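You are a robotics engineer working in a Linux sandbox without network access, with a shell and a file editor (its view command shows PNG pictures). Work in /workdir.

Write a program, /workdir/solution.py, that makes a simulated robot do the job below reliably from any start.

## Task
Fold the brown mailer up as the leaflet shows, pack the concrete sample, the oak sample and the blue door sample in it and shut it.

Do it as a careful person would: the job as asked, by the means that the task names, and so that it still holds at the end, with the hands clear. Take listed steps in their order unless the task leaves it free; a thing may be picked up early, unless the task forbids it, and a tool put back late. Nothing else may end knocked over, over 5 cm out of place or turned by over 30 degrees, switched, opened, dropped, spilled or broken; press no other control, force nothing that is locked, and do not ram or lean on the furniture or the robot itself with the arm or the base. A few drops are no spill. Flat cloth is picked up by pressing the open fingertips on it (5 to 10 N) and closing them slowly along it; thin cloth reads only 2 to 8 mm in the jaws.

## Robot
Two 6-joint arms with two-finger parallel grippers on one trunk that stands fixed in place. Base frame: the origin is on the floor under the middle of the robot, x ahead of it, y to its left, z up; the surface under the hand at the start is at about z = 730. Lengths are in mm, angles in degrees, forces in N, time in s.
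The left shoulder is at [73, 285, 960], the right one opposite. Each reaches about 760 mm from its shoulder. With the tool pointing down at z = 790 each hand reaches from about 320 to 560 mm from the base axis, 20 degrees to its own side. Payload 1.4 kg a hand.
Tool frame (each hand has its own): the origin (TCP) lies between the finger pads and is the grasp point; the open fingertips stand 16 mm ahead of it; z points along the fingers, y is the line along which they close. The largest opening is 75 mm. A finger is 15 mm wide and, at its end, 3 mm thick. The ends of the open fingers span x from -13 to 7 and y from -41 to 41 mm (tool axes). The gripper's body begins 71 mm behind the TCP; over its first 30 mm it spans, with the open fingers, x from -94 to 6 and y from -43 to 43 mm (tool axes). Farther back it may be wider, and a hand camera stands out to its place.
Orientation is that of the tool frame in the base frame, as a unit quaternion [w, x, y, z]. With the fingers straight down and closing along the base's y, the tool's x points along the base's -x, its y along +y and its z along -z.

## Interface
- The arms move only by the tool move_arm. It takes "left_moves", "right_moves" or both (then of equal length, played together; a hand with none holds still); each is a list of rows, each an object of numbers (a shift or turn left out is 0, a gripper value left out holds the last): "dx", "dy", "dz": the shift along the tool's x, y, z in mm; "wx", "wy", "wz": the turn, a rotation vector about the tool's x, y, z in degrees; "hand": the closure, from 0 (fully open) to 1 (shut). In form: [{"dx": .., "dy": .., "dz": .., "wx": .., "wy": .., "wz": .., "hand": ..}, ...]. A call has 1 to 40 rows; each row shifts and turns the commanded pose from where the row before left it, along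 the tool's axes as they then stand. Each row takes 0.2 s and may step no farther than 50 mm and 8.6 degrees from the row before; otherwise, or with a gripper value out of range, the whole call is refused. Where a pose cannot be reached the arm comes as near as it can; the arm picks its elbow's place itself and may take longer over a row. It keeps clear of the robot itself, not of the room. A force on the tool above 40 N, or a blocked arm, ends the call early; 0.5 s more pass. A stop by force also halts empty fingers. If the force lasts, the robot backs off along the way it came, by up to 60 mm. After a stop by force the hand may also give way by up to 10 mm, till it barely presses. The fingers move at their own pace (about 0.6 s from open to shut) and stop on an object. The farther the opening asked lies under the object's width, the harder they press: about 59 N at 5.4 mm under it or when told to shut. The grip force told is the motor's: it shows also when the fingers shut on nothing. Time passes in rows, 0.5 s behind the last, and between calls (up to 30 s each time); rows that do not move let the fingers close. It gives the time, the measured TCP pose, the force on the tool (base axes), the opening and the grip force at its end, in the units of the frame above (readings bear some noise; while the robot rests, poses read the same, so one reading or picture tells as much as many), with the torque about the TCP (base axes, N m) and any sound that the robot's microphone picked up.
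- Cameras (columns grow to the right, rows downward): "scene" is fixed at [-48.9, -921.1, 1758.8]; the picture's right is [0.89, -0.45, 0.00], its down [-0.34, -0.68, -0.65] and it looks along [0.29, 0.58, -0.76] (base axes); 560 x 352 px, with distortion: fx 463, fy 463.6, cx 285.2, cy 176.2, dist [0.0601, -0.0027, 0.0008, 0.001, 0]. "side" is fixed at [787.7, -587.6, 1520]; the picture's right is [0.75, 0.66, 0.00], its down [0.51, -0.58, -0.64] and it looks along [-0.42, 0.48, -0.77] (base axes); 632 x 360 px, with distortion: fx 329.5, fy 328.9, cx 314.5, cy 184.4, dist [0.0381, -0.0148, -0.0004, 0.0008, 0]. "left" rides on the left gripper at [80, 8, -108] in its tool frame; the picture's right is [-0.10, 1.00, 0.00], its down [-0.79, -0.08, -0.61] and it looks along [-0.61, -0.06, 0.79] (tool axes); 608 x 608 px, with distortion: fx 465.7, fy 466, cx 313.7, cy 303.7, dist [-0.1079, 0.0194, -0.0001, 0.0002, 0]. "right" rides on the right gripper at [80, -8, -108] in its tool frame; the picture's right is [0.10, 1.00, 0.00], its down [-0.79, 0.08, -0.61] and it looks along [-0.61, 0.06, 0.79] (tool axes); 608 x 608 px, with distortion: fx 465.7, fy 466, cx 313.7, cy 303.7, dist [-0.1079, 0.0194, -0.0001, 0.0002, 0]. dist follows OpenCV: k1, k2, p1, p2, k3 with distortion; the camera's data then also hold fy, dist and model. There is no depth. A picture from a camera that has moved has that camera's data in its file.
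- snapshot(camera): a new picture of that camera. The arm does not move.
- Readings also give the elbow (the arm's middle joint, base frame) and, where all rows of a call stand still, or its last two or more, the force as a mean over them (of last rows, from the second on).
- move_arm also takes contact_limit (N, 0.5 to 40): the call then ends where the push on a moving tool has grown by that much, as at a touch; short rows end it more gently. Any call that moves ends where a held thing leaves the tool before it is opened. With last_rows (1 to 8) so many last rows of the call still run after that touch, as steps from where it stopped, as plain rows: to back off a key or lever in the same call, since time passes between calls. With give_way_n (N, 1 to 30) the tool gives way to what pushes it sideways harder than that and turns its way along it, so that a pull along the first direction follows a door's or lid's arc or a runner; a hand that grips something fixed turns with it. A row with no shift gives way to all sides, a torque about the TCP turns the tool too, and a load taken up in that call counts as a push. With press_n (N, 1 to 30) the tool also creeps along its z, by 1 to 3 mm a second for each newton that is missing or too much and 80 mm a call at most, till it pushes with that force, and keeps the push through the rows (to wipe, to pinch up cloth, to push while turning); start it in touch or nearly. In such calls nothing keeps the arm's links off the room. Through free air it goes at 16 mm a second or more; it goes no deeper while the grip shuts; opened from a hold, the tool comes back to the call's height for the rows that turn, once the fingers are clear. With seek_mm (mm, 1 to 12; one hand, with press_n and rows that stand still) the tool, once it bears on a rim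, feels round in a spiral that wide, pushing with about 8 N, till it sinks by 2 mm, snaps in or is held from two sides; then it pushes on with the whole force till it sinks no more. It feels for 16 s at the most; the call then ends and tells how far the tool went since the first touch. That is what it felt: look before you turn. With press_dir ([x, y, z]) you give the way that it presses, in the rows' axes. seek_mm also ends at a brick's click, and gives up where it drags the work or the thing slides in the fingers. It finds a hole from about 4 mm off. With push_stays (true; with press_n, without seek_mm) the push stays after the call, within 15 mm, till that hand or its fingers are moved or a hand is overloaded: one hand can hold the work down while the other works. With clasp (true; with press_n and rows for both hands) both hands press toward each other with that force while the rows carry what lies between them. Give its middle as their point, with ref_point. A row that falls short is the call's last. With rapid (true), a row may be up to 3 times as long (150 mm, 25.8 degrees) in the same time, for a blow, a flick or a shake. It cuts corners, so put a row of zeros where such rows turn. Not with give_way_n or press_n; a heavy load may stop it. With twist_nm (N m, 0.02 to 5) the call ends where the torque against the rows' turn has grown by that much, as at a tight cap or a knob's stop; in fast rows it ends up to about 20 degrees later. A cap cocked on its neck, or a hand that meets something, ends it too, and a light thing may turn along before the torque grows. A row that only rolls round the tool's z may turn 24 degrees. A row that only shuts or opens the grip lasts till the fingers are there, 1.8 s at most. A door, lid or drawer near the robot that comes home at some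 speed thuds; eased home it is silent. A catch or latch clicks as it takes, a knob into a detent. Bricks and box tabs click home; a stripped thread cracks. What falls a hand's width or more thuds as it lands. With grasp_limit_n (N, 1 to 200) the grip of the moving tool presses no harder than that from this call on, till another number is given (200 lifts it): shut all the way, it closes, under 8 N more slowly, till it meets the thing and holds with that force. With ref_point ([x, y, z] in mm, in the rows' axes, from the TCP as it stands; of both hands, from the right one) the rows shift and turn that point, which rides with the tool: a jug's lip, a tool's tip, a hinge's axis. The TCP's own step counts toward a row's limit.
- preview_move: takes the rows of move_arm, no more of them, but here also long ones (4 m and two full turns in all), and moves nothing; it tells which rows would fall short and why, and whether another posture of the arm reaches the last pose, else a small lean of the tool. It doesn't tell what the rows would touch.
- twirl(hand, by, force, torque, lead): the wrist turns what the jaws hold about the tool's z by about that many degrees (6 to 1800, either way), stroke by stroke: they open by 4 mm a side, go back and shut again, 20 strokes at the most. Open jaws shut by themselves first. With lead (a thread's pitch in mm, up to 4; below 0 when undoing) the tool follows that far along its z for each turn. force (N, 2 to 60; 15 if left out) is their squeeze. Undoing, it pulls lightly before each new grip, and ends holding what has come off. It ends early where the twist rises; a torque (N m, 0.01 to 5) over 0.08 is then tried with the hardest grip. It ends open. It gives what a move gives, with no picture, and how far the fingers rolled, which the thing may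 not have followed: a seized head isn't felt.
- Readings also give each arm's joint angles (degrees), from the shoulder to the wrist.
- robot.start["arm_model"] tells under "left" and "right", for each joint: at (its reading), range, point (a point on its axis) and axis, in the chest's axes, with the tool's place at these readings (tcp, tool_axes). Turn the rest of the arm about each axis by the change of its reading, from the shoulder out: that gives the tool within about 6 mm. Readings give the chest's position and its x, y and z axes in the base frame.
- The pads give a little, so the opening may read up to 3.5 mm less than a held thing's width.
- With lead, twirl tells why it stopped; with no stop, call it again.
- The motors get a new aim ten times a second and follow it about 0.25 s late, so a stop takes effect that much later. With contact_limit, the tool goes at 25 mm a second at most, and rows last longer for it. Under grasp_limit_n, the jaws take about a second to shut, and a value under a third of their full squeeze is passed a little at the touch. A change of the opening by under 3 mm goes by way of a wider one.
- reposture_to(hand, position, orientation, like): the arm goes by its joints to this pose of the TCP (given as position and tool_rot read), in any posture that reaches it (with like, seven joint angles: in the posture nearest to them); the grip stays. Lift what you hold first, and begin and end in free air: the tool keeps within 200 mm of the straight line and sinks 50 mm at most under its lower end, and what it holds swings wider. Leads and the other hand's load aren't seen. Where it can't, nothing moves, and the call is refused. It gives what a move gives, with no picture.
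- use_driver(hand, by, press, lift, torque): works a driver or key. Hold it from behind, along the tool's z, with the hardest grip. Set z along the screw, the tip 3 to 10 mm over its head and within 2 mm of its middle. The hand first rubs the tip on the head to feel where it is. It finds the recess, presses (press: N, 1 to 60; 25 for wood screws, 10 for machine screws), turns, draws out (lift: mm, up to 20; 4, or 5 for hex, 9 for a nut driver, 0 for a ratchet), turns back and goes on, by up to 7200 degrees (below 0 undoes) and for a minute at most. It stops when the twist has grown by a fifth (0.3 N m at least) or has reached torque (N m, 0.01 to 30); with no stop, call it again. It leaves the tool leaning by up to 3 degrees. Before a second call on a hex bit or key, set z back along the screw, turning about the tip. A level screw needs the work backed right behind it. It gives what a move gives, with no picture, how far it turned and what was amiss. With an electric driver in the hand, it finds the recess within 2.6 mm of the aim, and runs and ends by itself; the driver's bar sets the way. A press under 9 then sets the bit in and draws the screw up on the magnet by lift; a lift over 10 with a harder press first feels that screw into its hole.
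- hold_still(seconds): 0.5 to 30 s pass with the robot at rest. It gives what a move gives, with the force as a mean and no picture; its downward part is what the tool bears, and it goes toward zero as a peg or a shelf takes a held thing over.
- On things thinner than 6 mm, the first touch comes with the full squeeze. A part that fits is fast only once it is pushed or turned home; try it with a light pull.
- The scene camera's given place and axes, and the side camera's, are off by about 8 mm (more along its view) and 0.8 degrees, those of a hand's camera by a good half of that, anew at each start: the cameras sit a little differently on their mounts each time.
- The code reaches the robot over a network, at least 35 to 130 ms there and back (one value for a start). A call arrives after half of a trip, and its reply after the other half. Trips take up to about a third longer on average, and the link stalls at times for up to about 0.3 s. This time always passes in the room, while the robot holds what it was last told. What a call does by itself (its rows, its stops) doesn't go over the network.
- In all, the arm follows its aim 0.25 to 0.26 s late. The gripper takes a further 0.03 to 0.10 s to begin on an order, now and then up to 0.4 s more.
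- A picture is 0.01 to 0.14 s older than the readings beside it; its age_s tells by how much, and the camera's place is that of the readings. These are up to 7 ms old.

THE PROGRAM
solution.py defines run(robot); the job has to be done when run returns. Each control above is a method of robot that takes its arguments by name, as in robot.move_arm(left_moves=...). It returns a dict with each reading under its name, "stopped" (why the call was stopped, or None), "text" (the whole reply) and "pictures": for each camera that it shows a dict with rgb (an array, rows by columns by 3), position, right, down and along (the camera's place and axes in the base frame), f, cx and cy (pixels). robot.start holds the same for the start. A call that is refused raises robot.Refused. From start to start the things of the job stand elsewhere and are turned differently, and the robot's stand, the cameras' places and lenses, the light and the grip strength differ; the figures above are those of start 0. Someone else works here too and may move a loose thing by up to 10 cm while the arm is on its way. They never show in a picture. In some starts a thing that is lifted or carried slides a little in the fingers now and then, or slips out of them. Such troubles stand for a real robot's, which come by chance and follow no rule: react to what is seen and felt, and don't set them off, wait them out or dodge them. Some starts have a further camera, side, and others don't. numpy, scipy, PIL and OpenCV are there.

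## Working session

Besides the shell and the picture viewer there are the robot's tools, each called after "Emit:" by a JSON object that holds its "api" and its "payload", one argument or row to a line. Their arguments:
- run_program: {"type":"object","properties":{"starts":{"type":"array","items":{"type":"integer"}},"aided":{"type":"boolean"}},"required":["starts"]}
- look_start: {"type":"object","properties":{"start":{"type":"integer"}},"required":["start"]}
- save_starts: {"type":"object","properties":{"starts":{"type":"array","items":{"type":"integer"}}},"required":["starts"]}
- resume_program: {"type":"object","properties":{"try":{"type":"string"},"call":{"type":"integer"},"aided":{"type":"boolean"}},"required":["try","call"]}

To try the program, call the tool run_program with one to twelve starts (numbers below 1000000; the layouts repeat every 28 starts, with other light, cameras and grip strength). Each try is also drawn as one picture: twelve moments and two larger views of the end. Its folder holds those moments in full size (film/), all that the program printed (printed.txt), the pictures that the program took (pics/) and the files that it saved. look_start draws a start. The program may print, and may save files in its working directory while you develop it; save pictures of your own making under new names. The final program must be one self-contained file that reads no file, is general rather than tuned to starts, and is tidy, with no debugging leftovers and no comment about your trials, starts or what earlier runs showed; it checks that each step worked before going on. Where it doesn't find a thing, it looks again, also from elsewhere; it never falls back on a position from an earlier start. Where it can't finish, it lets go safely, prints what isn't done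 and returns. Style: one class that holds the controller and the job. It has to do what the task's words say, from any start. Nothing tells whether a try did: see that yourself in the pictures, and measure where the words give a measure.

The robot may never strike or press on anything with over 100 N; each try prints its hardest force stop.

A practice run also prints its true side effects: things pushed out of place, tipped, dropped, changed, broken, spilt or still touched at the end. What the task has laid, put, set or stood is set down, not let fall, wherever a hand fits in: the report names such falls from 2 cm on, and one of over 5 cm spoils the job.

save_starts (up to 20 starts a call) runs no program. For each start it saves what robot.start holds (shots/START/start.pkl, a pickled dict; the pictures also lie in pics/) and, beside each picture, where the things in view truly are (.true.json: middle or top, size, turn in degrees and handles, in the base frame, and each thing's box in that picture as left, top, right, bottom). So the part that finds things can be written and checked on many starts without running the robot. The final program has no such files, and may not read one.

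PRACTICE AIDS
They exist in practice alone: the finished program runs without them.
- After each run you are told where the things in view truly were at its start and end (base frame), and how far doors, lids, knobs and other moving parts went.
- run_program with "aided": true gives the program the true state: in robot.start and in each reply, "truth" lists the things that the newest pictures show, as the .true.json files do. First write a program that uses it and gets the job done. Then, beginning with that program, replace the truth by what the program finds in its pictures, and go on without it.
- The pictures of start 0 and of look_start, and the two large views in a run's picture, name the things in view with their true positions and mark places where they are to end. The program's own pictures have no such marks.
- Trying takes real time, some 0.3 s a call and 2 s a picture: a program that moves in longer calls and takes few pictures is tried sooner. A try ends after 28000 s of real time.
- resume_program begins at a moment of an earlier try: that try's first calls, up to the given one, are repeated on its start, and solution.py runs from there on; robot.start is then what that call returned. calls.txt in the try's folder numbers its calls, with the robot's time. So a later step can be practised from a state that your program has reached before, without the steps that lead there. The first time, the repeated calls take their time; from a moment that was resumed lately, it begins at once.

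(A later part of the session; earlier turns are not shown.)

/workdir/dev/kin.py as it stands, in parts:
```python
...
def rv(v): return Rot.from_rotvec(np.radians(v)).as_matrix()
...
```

```bash
cd /workdir; ls runs/003_start0 runs/003_start0/*/; cat runs/003_start0/printed.txt | cut -c1-900; cat runs/003_start0/calls.txt | cut -c1-200 | head -30
```

```text
runs/003_start0:
calls.txt
film
film.png
pics
printed.txt
solution.py

runs/003_start0/film/:
00_0s.png
01_6s.png
02_6s.png
03_11s.png
04_19s.png
05_19s.png
06_24s.png
07_24s.png
08_29s.png
09_29s.png
10_29s.png
11_29s.png

runs/003_start0/pics/:
000_left.json
000_left.png
000_right.json
000_right.png
000_scene.json
000_scene.png
000_side.json
000_side.png
003_right.json
003_right.png
006_right.json
006_right.png
008_right.json
008_right.png
010_right.json
010_right.png
013_right.json
013_right.png
015_right.json
015_right.png
019_left.json
019_left.png
021_left.json
021_left.png
023_left.json
023_left.png
027_left.json
027_left.png
028_scene.json
028_scene.png
029_side.json
029_side.png
['Refused', 'start']
-- left [ 300.  250. 1000.] err [ 0.9  0.  -0.9] [ 0.2 -0.3  0. ] None [-2.1, 0.5, -1.0] [] 1.5 2.5 ik [10.   3.6 96.3 80.1 90.  10. ] [10.1, 3.6, 0.0, 96.5, 79.7, 90.3, 10.1]
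time: 2.5
left_position: [300.9, 250.0, 999.1]
left_tool_rot: [0.003, 0.0, 1.0, 0.002]
left_contact_force: [-2.1, 0.5, -1.0]
left_ft_torque: [-0.01, -0.07, -0.01]
left_grip_width: 74.8
left_grasp_force: 0.1
left_joint angles: [10.1, 3.6, 0.0, 96.5, 79.7, 90.3, 10.1]
left_elbow: [94.7, 295.3, 1223.2]
right_position: [286.8, -270.0, 1013.2]
right_tool_rot: [-0.002, -0.001, 1.0, 0.002]
right_contact_force: [-0.4, -1.3, -0.5]
right_ft_torque: [-0.01, 0.01, 0.0]
right_grip_width: 75.2
right_grasp_force: 0.0
right_joint angles: [6.2, 0.7, 0.0, 96.4, 83.2, 89.8, 6.1]
right_elbow: [83.3, -297.2, 1227.4]
left joints allow a turn about the tool's z of: [130.0, -110.0]
chest position: [0.0, -0.0, 960.0]
chest axes: [[1.0, 0.0, 0.0], [0.0, 1.0, 0.0], [0.0, 0.0, 1.0]]
dict_keys(['stopped', 'text', 'time', 'left_position', 'left_tool_rot', 'left_contact_force', 'left_ft_torque', 'left_grip_width', 'left_grasp_force', 'left_joint angles', 'left_elbow', 'right_position', 'right_tool_rot', 'right_contact_force', 'right_ft_torque', 'right_grip_width', 'right_grasp_force', 'right_joint angles', 'right_elbow', "left joints allow a turn about the tool's z of", 'chest position', 'chest axes', 'truth', 'pictures'])
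-- right [ 480. -330.  950.] err [-3.  -0.7 -1.2] [0.  0.4 0. ] None [-2.8, 0.9, -0.5] [] 1.6 4.7 ik [-4.2 24.2 81.8 54.  88.6 -4. ] [-4.4, 23.9, 0.0, 82.4, 54.1, 88.5, -4.1]
taken dict_keys(['stopped', 'text', 'taken', 'truth', 'pictures'])
-- right [ 560. -330.  900.] err [-1.9 -1.4 -0.1] [-0.3  0.2  0.2] None [4.2, -0.9, 0.4] [] 0.9 6.1 ik [-3.8 34.9 79.5 35.7 88.1 -3.3] [-3.9, 34.6, 0.0, 79.9, 35.7, 88.2, -3.6]
-- right [ 430. -320.  960.] err [ 43.8  -5.7 -21.5] [  0.1 -18.3   0.1] None [4.5, -0.3, -0.1] [] 1.1 8.0 ik [-2.4 56.4 24.  88.  90.8 -2.3] [-3.2, 48.3, 0.0, 45.9, 87.5, 90.0, -3.3]
-- right [ 330. -320.  920.] err [ 59.3  -3.  -52.6] [  0.2 -17.7   0.2] None [-0.3, 0.5, -1.8] [] 0.9 9.4 ik [-2.9 38.4 79.1 88.  91.5 -2.5] [-3.3, 38.1, 0.0, 82.9, 71.3, 90.6, -3.4]
-- right [ 480. -320.  880.] err [ 48.5  -2.6 -10.6] [ -0.2 -15.    0.4] None [3.0, -0.5, -2.2] [] 1.2 11.3 ik [-2.3 64.6 31.5 86.7 90.6 -2.2] [-2.4, 69.6, 0.0, 21.0, 89.5, 90.2, -2.8]
-- right [ 480. -320.  880.] err [49.  -2.4 -8.6] [ -0.2 -15.3   0. ] None [4.7, 0.9, 0.6] [] 0.8 12.8 ik [-2.3 64.6 31.5 86.7 90.6 -2.2] [-2.4, 68.4, 0.0, 22.8, 88.4, 90.2, -2.4]
-- right [ 400. -100.  850.] err [ 68.2  -3.2 -23. ] [  0.7 -17.8   0.2] None [-3.3, -1.8, -1.0] [] 1.4 15.3 ik [27.5 40.3 79.8 59.9 90.  27.5] [26.0, 39.8, 0.0, 85.7, 38.1, 97.0, 24.7]
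-- left [400. 150. 880.] err [0.4 2.  0.1] [ 0.1 -0.   0.3] None [-0.7, 0.7, 0.7] [] 1.9 18.7 ik [ 19.4  20.3 103.2  47.7  66.5 -68.8] [19.1, 20.2, 0.0, 103.4, 47.6, 66.6, -68.8]
-- right [ 400. -100.  850.] err [ 65.7  -4.9 -25.4] [  0.1 -16.9   0.1] None [0.2, 0.8, 0.4] [] 1.1 20.5 ik [27.5 40.3 79.8 59.9 90.  27.5] [26.0, 40.3, 0.0, 85.3, 39.2, 97.2, 24.9]
-- right [ 400. -100.  850.] err [ 65.3  -5.2 -25.5] [ -0.1 -16.7   0. ] None [3.3, 1.6, -1.8] [] 2.1 23.7 ik [ 24.3  29.4  97.6  53.   90.  104.3] [22.6, 31.4, 0.0, 102.8, 30.3, 96.4, 101.7]
-- right [ 400. -100.  850.] err [ 65.6  -5.1 -26.4] [ -0.2 -16.8  -0.1] None [4.4, 2.8, -0.8] [] 4.0 28.9 ik [ 35.   38.4  83.1  58.5  90.  -45. ] [33.1, 39.8, 0.0, 88.8, 37.3, 99.2, -47.9]
{'stopped': None, 'text': 'right hand would fall short: row 1 (row 1: joint 4 at its end (1 is at the shoulder); short by 335.0 mm and 0.0 degrees; no clear posture reaches the last pose from here)', 'right hand would fall short': 'row 1 (row 1: joint 4 at its end (1 is at the shoulder); short by 335.0 mm and 0.0 degrees; no clear posture reaches the last pose from here)', 'truth': [{'name': 'brown mailer', 'centre': [299.0, -319.0, 731.0], 'size': [206.0, 123.0, 3.0], 'yaw': -90.0, 'tilt': 0, 'foot_top_z': [730.0, 733.0]}, {'name': 'concrete sample', 'centre': [238.0, 81.0, 738.0], 'size': [48.0, 75.0, 16.0], 'yaw': -58.0, 'tilt': 0, 'foot_top_z': [730.0, 746.0]}, {'name': 'brown mailer inside', 'top': [303.0, -319.0, 733.0], 'size': [162.0, 96.0], 'yaw': -90.0}, {'name': 'oak sample', 'centre': [533.0, 192.0, 738.0], 'size': [48.0, 75.0, 16.0], 'yaw': 119.0, 'tilt': 0, 'foot_top_z': [7
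[{'name': 'brown mailer', 'centre': [299.0, -319.0, 731.0], 'size': [206.0, 123.0, 3.0], 'yaw': -90.0, 'tilt': 0, 'foot_top_z': [730.0, 733.0]}, {'name': 'concrete sample', 'centre': [238.0, 81.0, 738.0], 'size': [48.0, 75.0, 16.0], 'yaw': -58.0, 'tilt': 0, 'foot_top_z': [730.0, 746.0]}, {'name': 'brown mailer inside', 'top': [303.0, -319.0, 733.0], 'size': [162.0, 96.0], 'yaw': -90.0}, {'name': 'oak sample', 'centre': [533.0, 192.0, 738.0], 'size': [48.0, 75.0, 16.0], 'yaw': 119.0, 'tilt': 0, 'foot_top_z': [730.0, 746.0]}, {'name': 'blue door sample', 'centre': [241.0, -21.0, 738.0], 'size': [48.0, 75.0, 16.0], 'yaw': -65.0, 'tilt': 0, 'foot_top_z': [730.0, 746.0]}, {'name': 'brown mailer left inner wall', 'centre': [299.0, -100.0, 731.0], 'handles': [[299.0, -72.0, 731.0]], 'moves': 'turns', 'axis': [1.0, 0.0, 0.0], 'pivot': [299.0, -136.0, 731.0], 'now': 0.0, 'shut_open': [90.0, 0.0]}
1 2.5 s move_arm
2 4.7 s move_arm
3 4.7 s snapshot
4 6.1 s move_arm
5 6.2 s snapshot
6 8.0 s move_arm
7 8.1 s snapshot
8 9.4 s move_arm
9 9.6 s snapshot
10 11.3 s move_arm
11 11.4 s snapshot
12 12.8 s move_arm
13 12.9 s snapshot
14 15.3 s move_arm
15 18.7 s move_arm
16 18.7 s snapshot
17 20.5 s move_arm
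18 20.6 s snapshot
19 23.7 s move_arm
20 23.8 s snapshot
21 28.9 s move_arm
22 29.0 s snapshot
23 29.1 s snapshot
24 29.2 s snapshot
25 29.2 s preview_move
```

View /workdir/runs/003_start0/film.png

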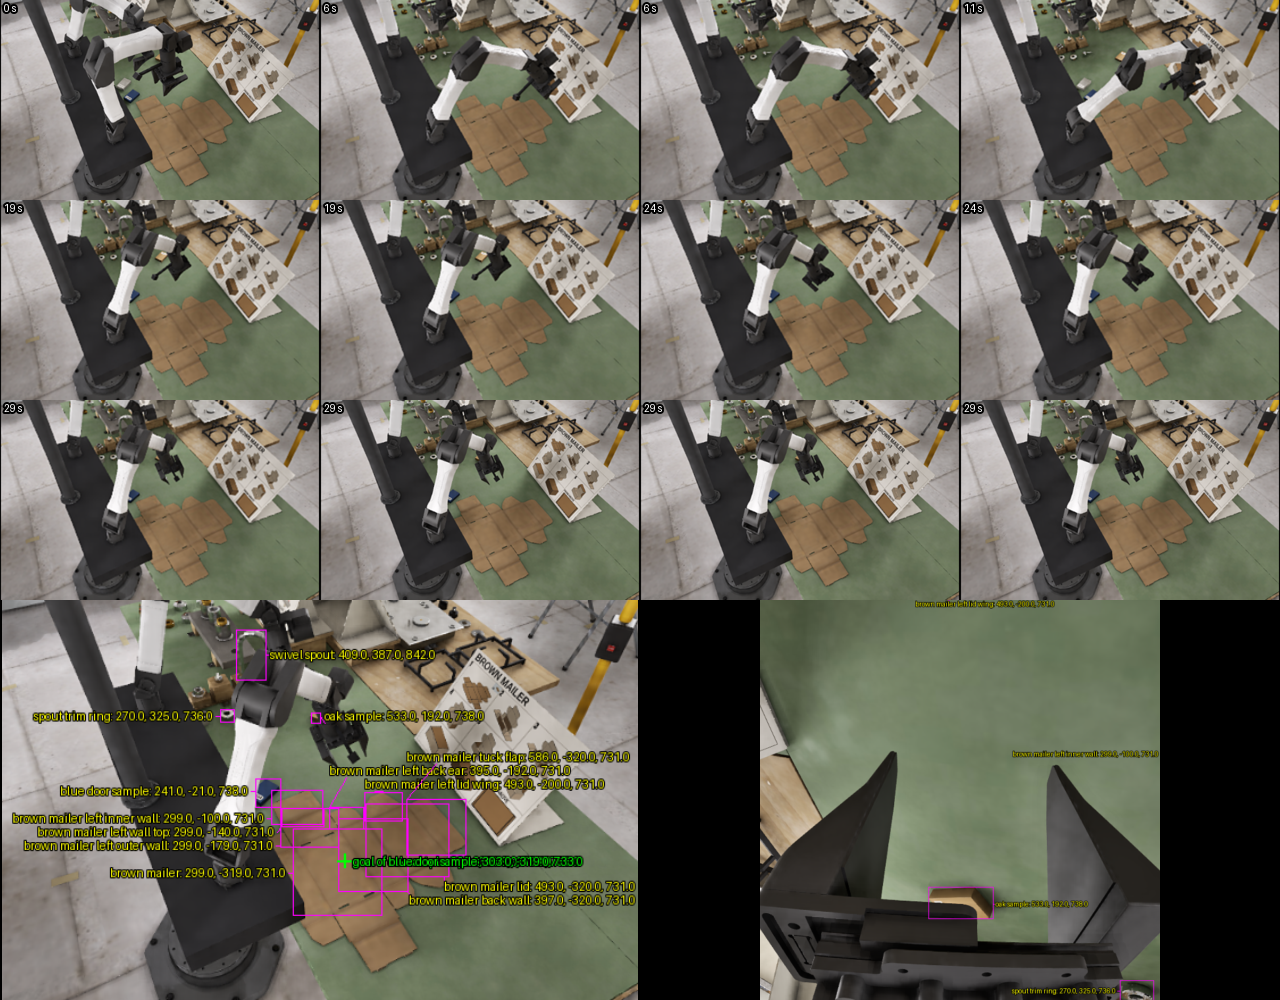

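```bash
cd /workdir; cat > dev/mont.py <<'E'
import sys
from PIL import Image, ImageDraw
def mont(files,out,cols=3,scale=1.0):
    ims=[Image.open(f).convert('RGB') for f in files]
    ims=[i.resize((int(i.width*scale),int(i.height*scale)),Image.LANCZOS) for i in ims]
    w=max(i.width for i in ims); rows=[ims[k:k+cols] for k in range(0,len(ims),cols)]
    H=sum(max(i.height for i in r) for r in rows)
    W=Image.new('RGB',(w*min(cols,len(ims)),H)); y=0;k=0
    for r in rows:
        for j,i in enumerate(r):
            W.paste(i,(j*w,y)); ImageDraw.Draw(W).text((j*w+3,y+2),files[k].split('/')[-1],fill=(255,255,0)); k+=1
        y+=max(i.height for i in r)
    W.save(out)
if __name__=='__main__':
    mont(sys.argv[4:],sys.argv[1],int(sys.argv[2]),float(sys.argv[3]))
E
cd runs/003_start0/pics; python3 /workdir/dev/mont.py /tmp/a.png 3 1 003_right.png 006_right.png 008_right.png 010_right.png 013_right.png 015_right.png 019_left.png 023_left.png 027_left.png
```

```text
(no output)
```

View /tmp/a.png

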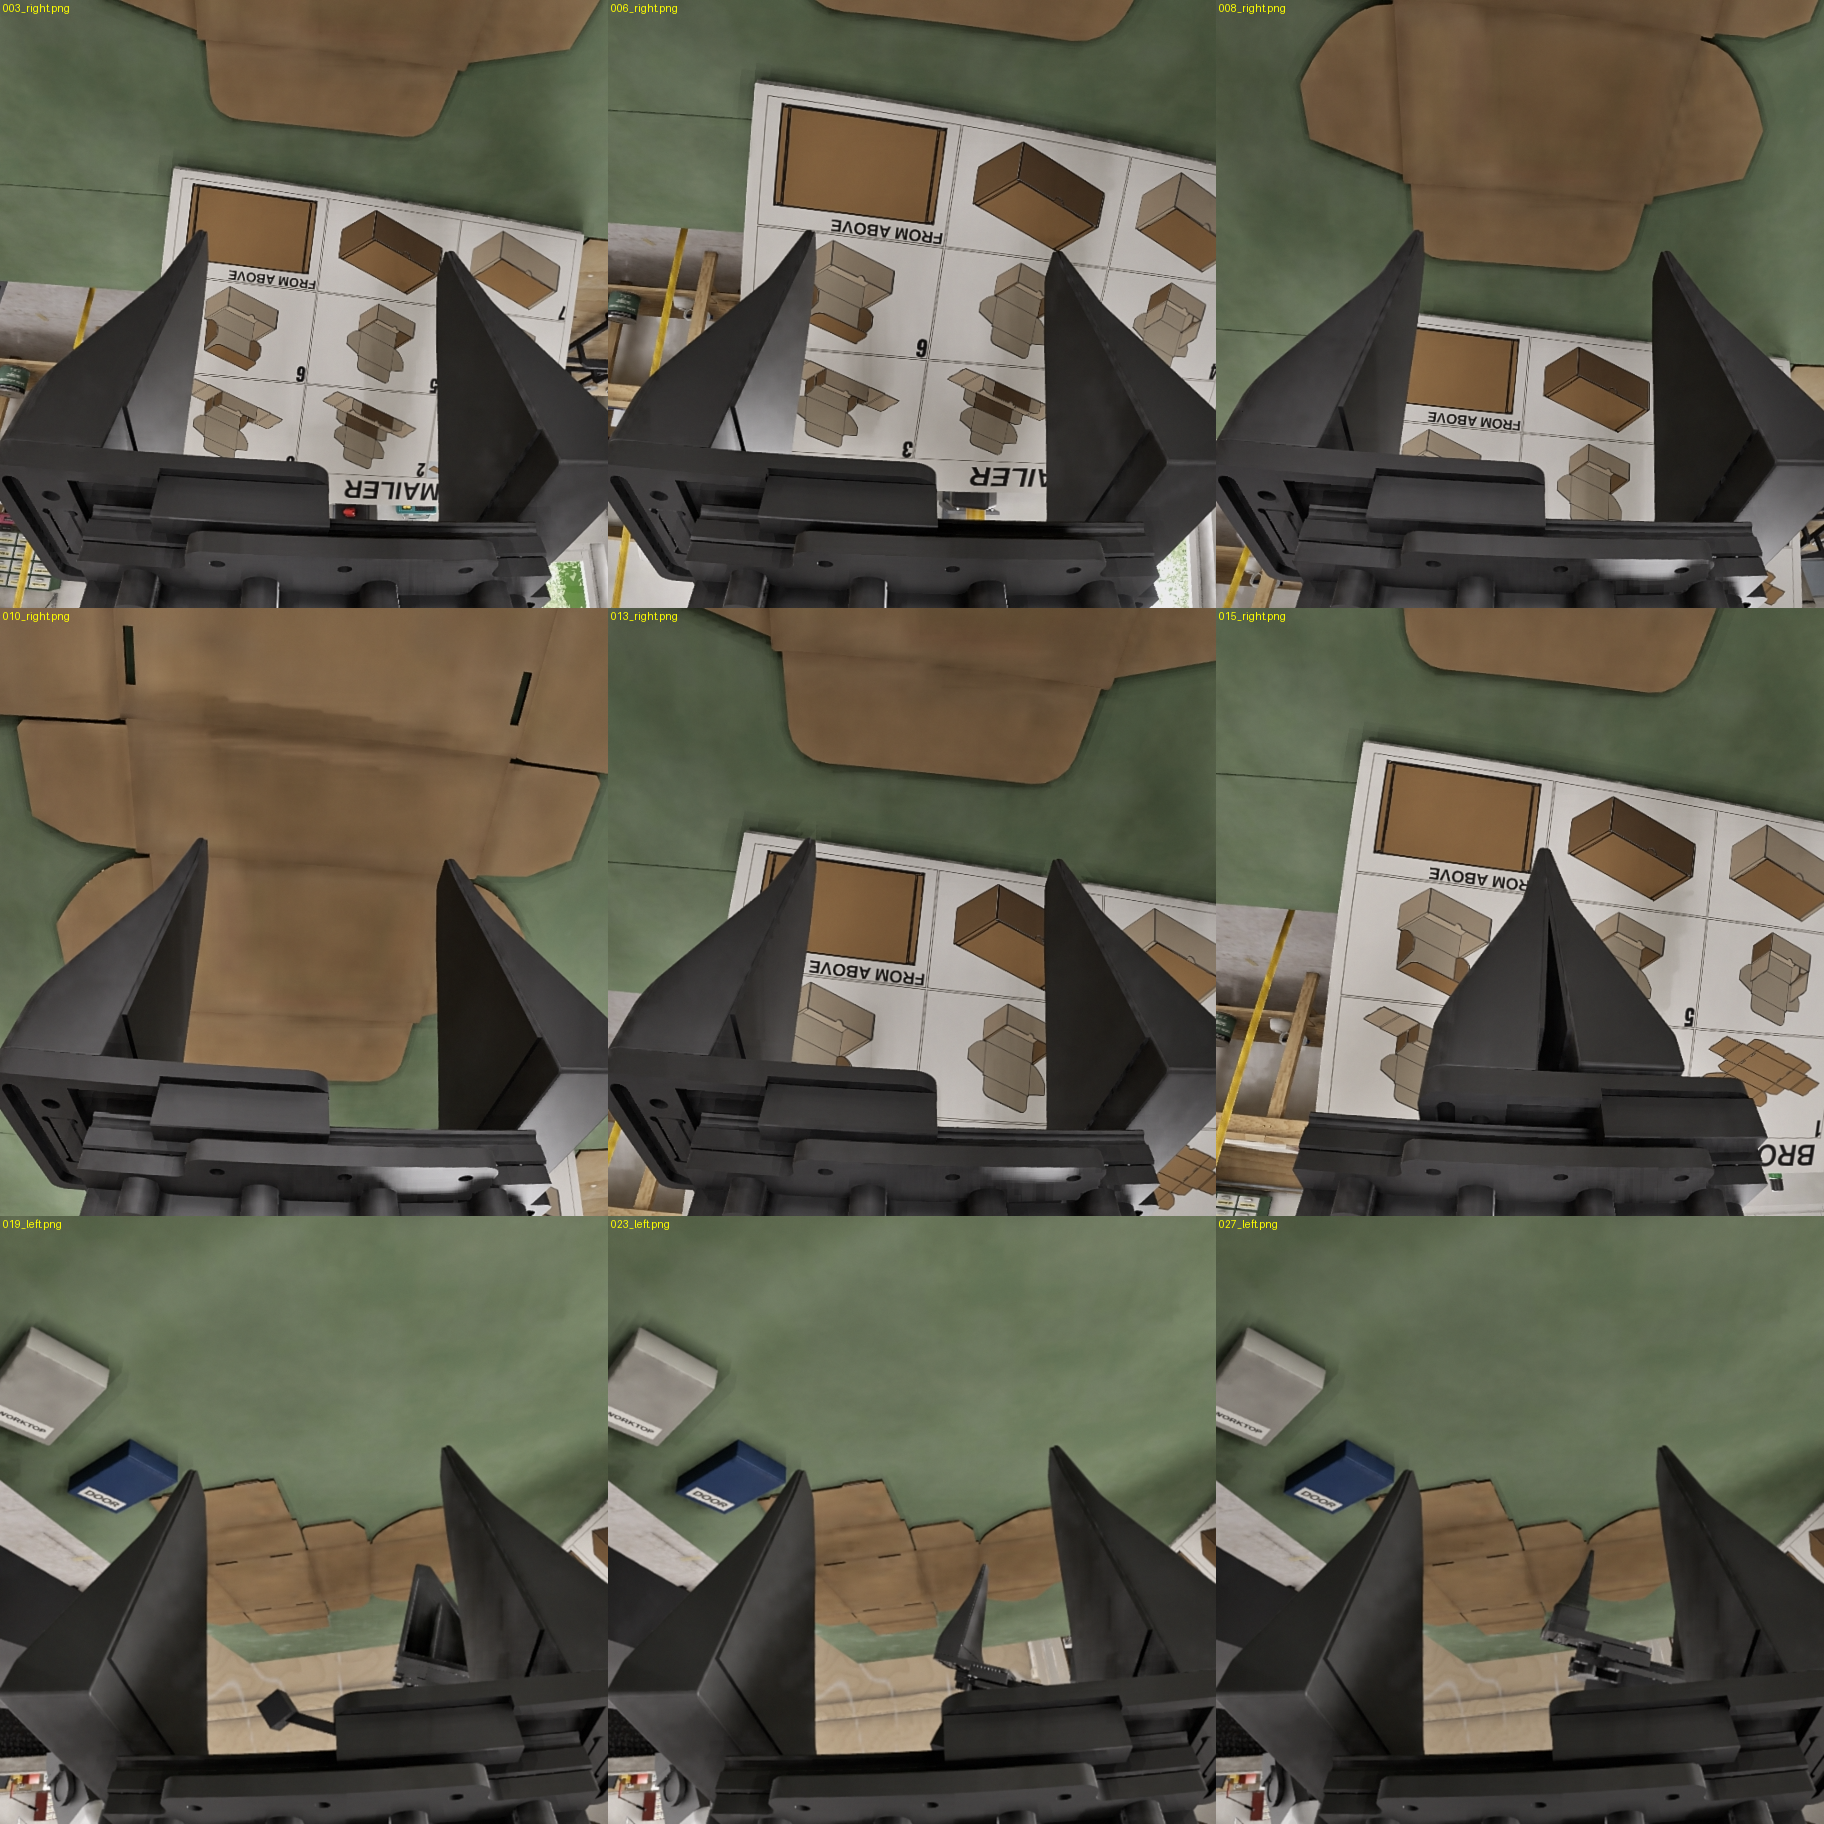

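```bash
cd /workdir/runs/003_start0/pics; python3 -c "
from PIL import Image
W=Image.new('RGB',(1800,1700))
a=Image.open('015_right.png').rotate(180).crop((0,20,540,500)).resize((1080,960),Image.LANCZOS); W.paste(a,(0,0))
a=Image.open('006_right.png').rotate(180).crop((140,120,440,400)).resize((750,700),Image.LANCZOS); W.paste(a,(1080,0))
a=Image.open('003_right.png').rotate(180).crop((140,120,440,400)).resize((750,700),Image.LANCZOS); W.paste(a,(1080,800))
a=Image.open('/workdir/shots/19/pics/000_scene.png').crop((400,90,560,340)).resize((480,750),Image.LANCZOS); W.paste(a,(0,960))
W.save('/tmp/a.png')"
```

```text
(no output)
```

View /tmp/a.png

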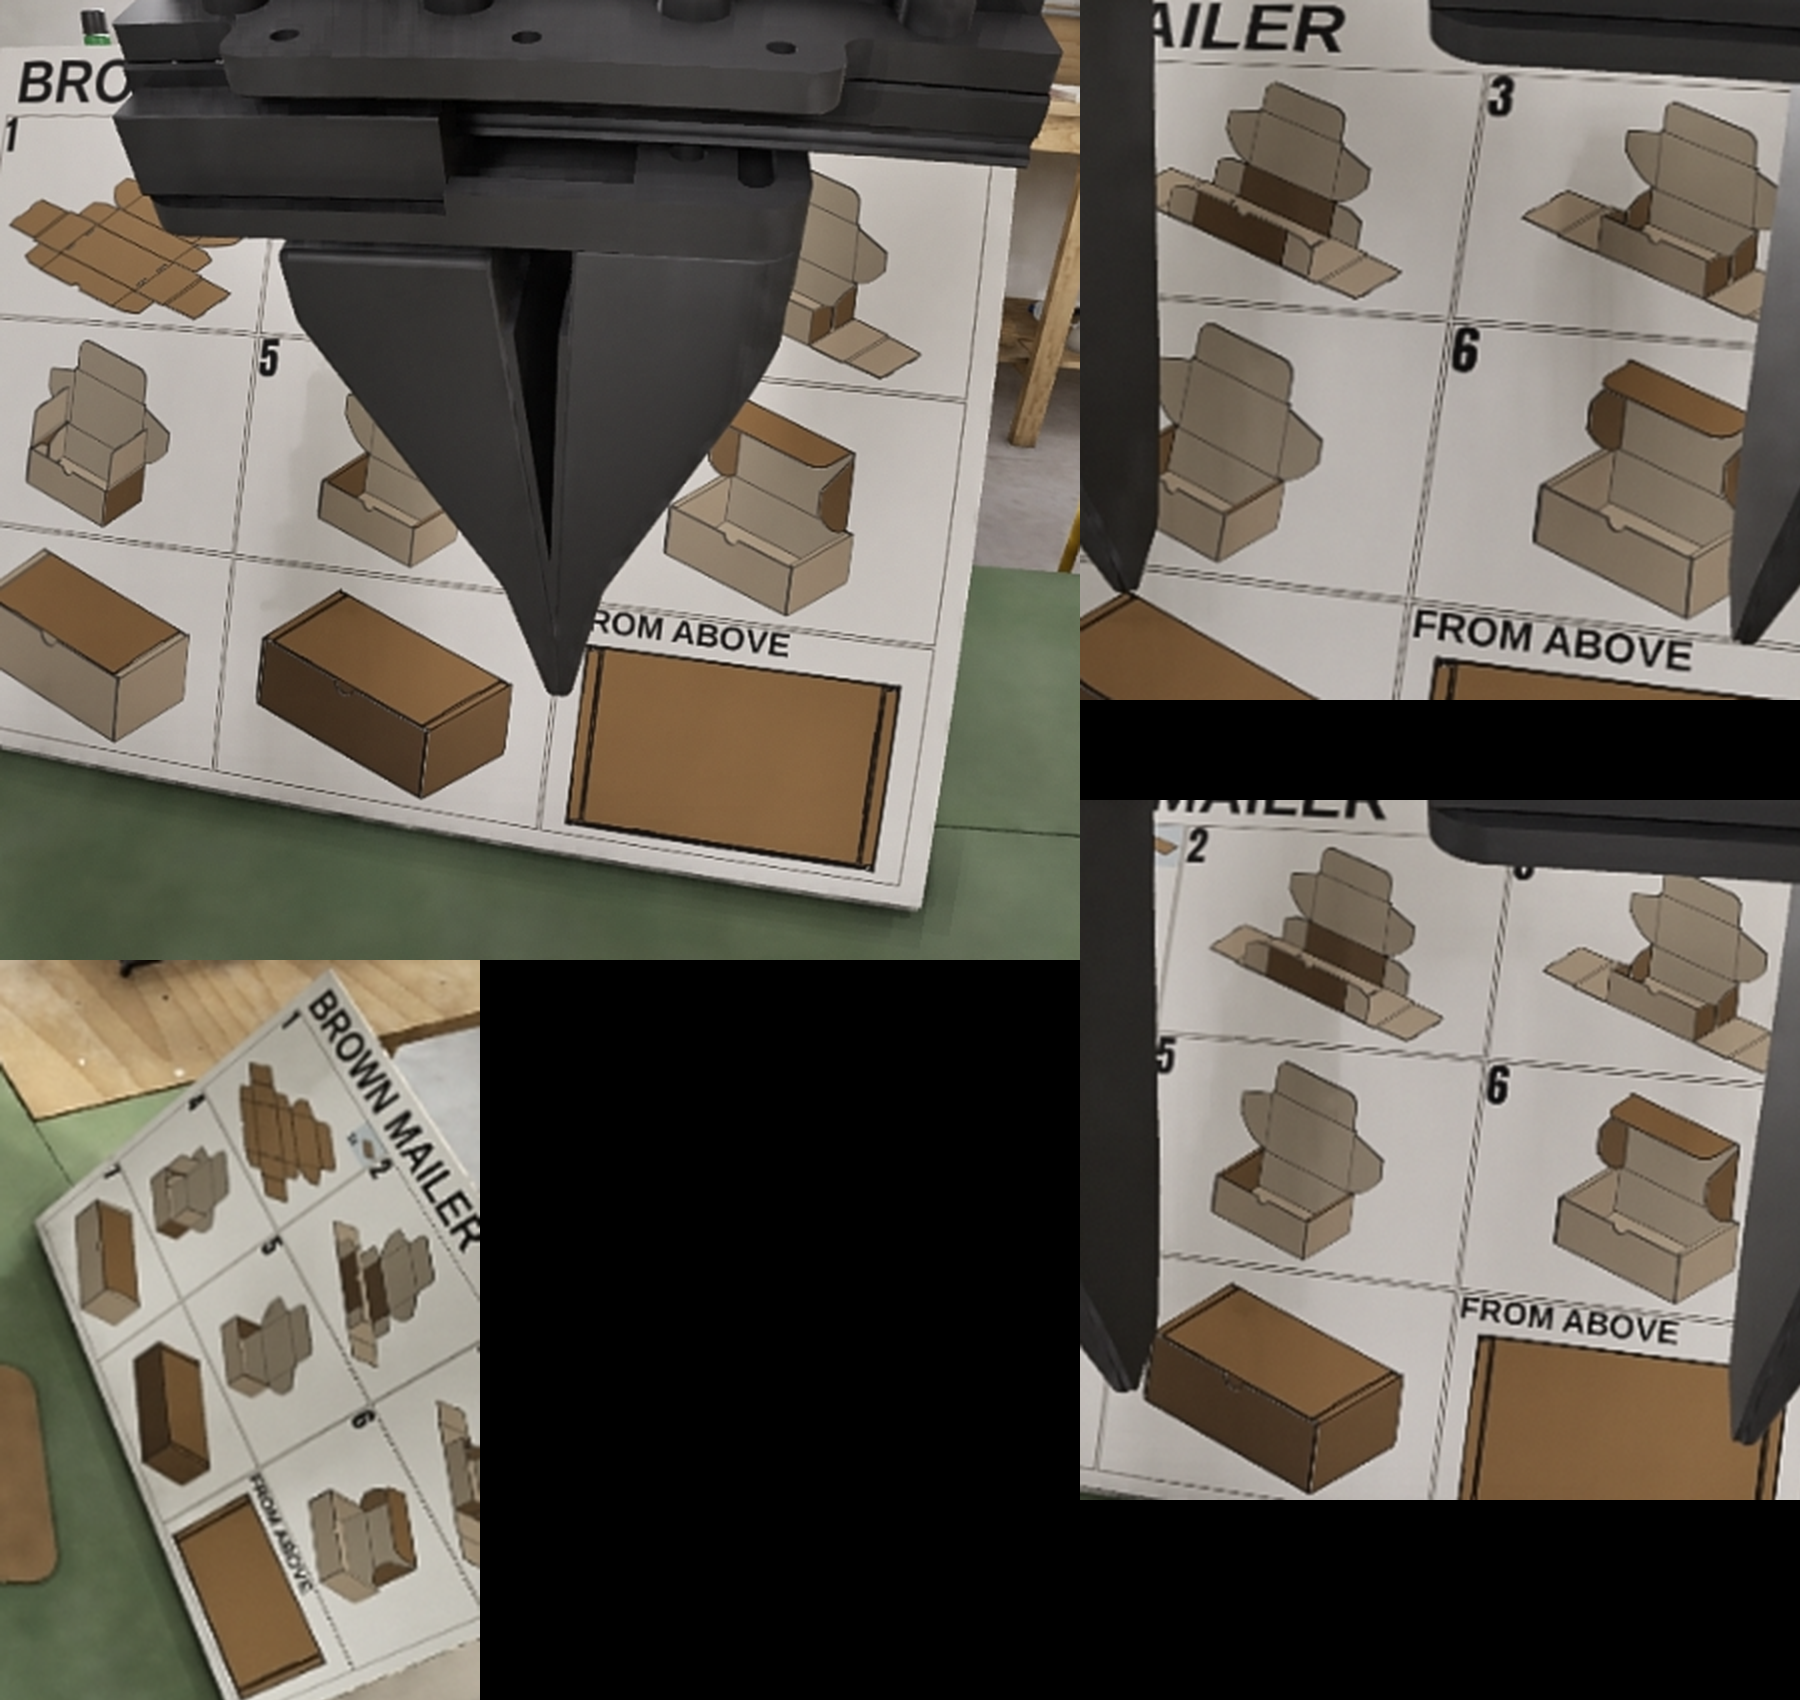

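```bash
cd /workdir; cat > dev/vis.py <<'E'
import json,pickle,glob,numpy as np,cv2
from PIL import Image
from kin import *
class Cam:
    def __init__(s,p):
        s.rgb=p.get('rgb'); s.t=np.array(p['position'],float)
        u,_,v=np.linalg.svd(np.column_stack([p['right'],p['down'],p['along']])); s.R=u@v
        s.f=np.array([p['f'],p.get('fy',p['f'])]); s.c=np.array([p['cx'],p['cy']]); s.d=np.array(p.get('dist',[0]*5),float)
    def proj(s,P,R=None,t=None):
        R=s.R if R is None else R; t=s.t if t is None else t
        X=(np.asarray(P,float)-t)@R; z=np.maximum(X[...,2],1e-3); x=X[...,0]/z; y=X[...,1]/z
        r2=np.minimum(x*x+y*y,2.0); k1,k2,p1,p2,k3=s.d; g=1+r2*(k1+r2*(k2+r2*k3))
        return np.stack([x*g+2*p1*x*y+p2*(r2+2*x*x),y*g+p1*(r2+2*y*y)+2*p2*x*y],-1)*s.f+s.c
    def ray(s,uv):
        K=np.array([[s.f[0],0,s.c[0]],[0,s.f[1],s.c[1]],[0,0,1]])
        x=cv2.undistortPoints(np.asarray(uv,float).reshape(-1,1,2),K,s.d).reshape(-1,2)
        return np.c_[x,np.ones(len(x))]@s.R.T
    def onz(s,uv,z):
        r=s.ray(uv); return s.t+r*((z-s.t[2])/r[:,2])[:,None]
def load(f):
    p=json.load(open(f[:-4]+'.json')); p['rgb']=np.array(Image.open(f).convert('RGB')); return Cam(p)
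def truth(s):
    T={}
    for f in glob.glob(f'/workdir/shots/{s}/pics/*.true.json'):
        for t in json.load(open(f))['things']: T[t['name']]=t
    return T
NOM={'':(0,0),' back wall':(98,0),' front wall':(-98,0),' left back ear':(96.5,127.7),' right back ear':(96.5,-127.7),' left front ear':(-96.6,127.7),' right front ear':(-96.6,-127.7),' left inner wall':(0,219.2),' right inner wall':(0,-219.2),' left outer wall':(0,140),' right outer wall':(0,-140),' lid':(194.3,0),' left wall top':(0,179.9),' right wall top':(0,-179.9)}
def truepose(T):
    A=np.array([v for k,v in NOM.items() if 'brown mailer'+k in T]);B=np.array([T['brown mailer'+k]['centre'][:2] for k in NOM if 'brown mailer'+k in T])
    a=A-A.mean(0);b=B-B.mean(0); th=np.arctan2((a[:,0]*b[:,1]-a[:,1]*b[:,0]).sum(),(a*b).sum())
    R=rv([0,0,np.degrees(th)]); return R,np.r_[B.mean(0)-R[:2,:2]@A.mean(0),730.]
def rect(c,R,t,z=3,sc=2,x0=-160,x1=340,y0=-280,y1=280):
    X,Y=np.meshgrid(np.arange(x0,x1,1/sc),np.arange(y1,y0,-1/sc))
    uv=c.proj(np.stack([X,Y,0*X+z],-1)@R.T+t).astype(np.float32)
    return cv2.remap(c.rgb,uv[...,0],uv[...,1],cv2.INTER_CUBIC)
E
cd dev; python3 -c "
from mont import mont
mont([f'../shots/{s}/pics/000_right.png' for s in range(28)],'/tmp/a.png',7,0.43)
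from vis import *
out=[]
for s,cam in ((19,'scene'),(4,'scene')):
    R,t=truepose(truth(s)); out.append(rect(load(f'../shots/{s}/pics/000_{cam}.png'),R,t))
Image.fromarray(np.hstack(out)).save('/tmp/b.png')
"
```

```text
(no output)
```

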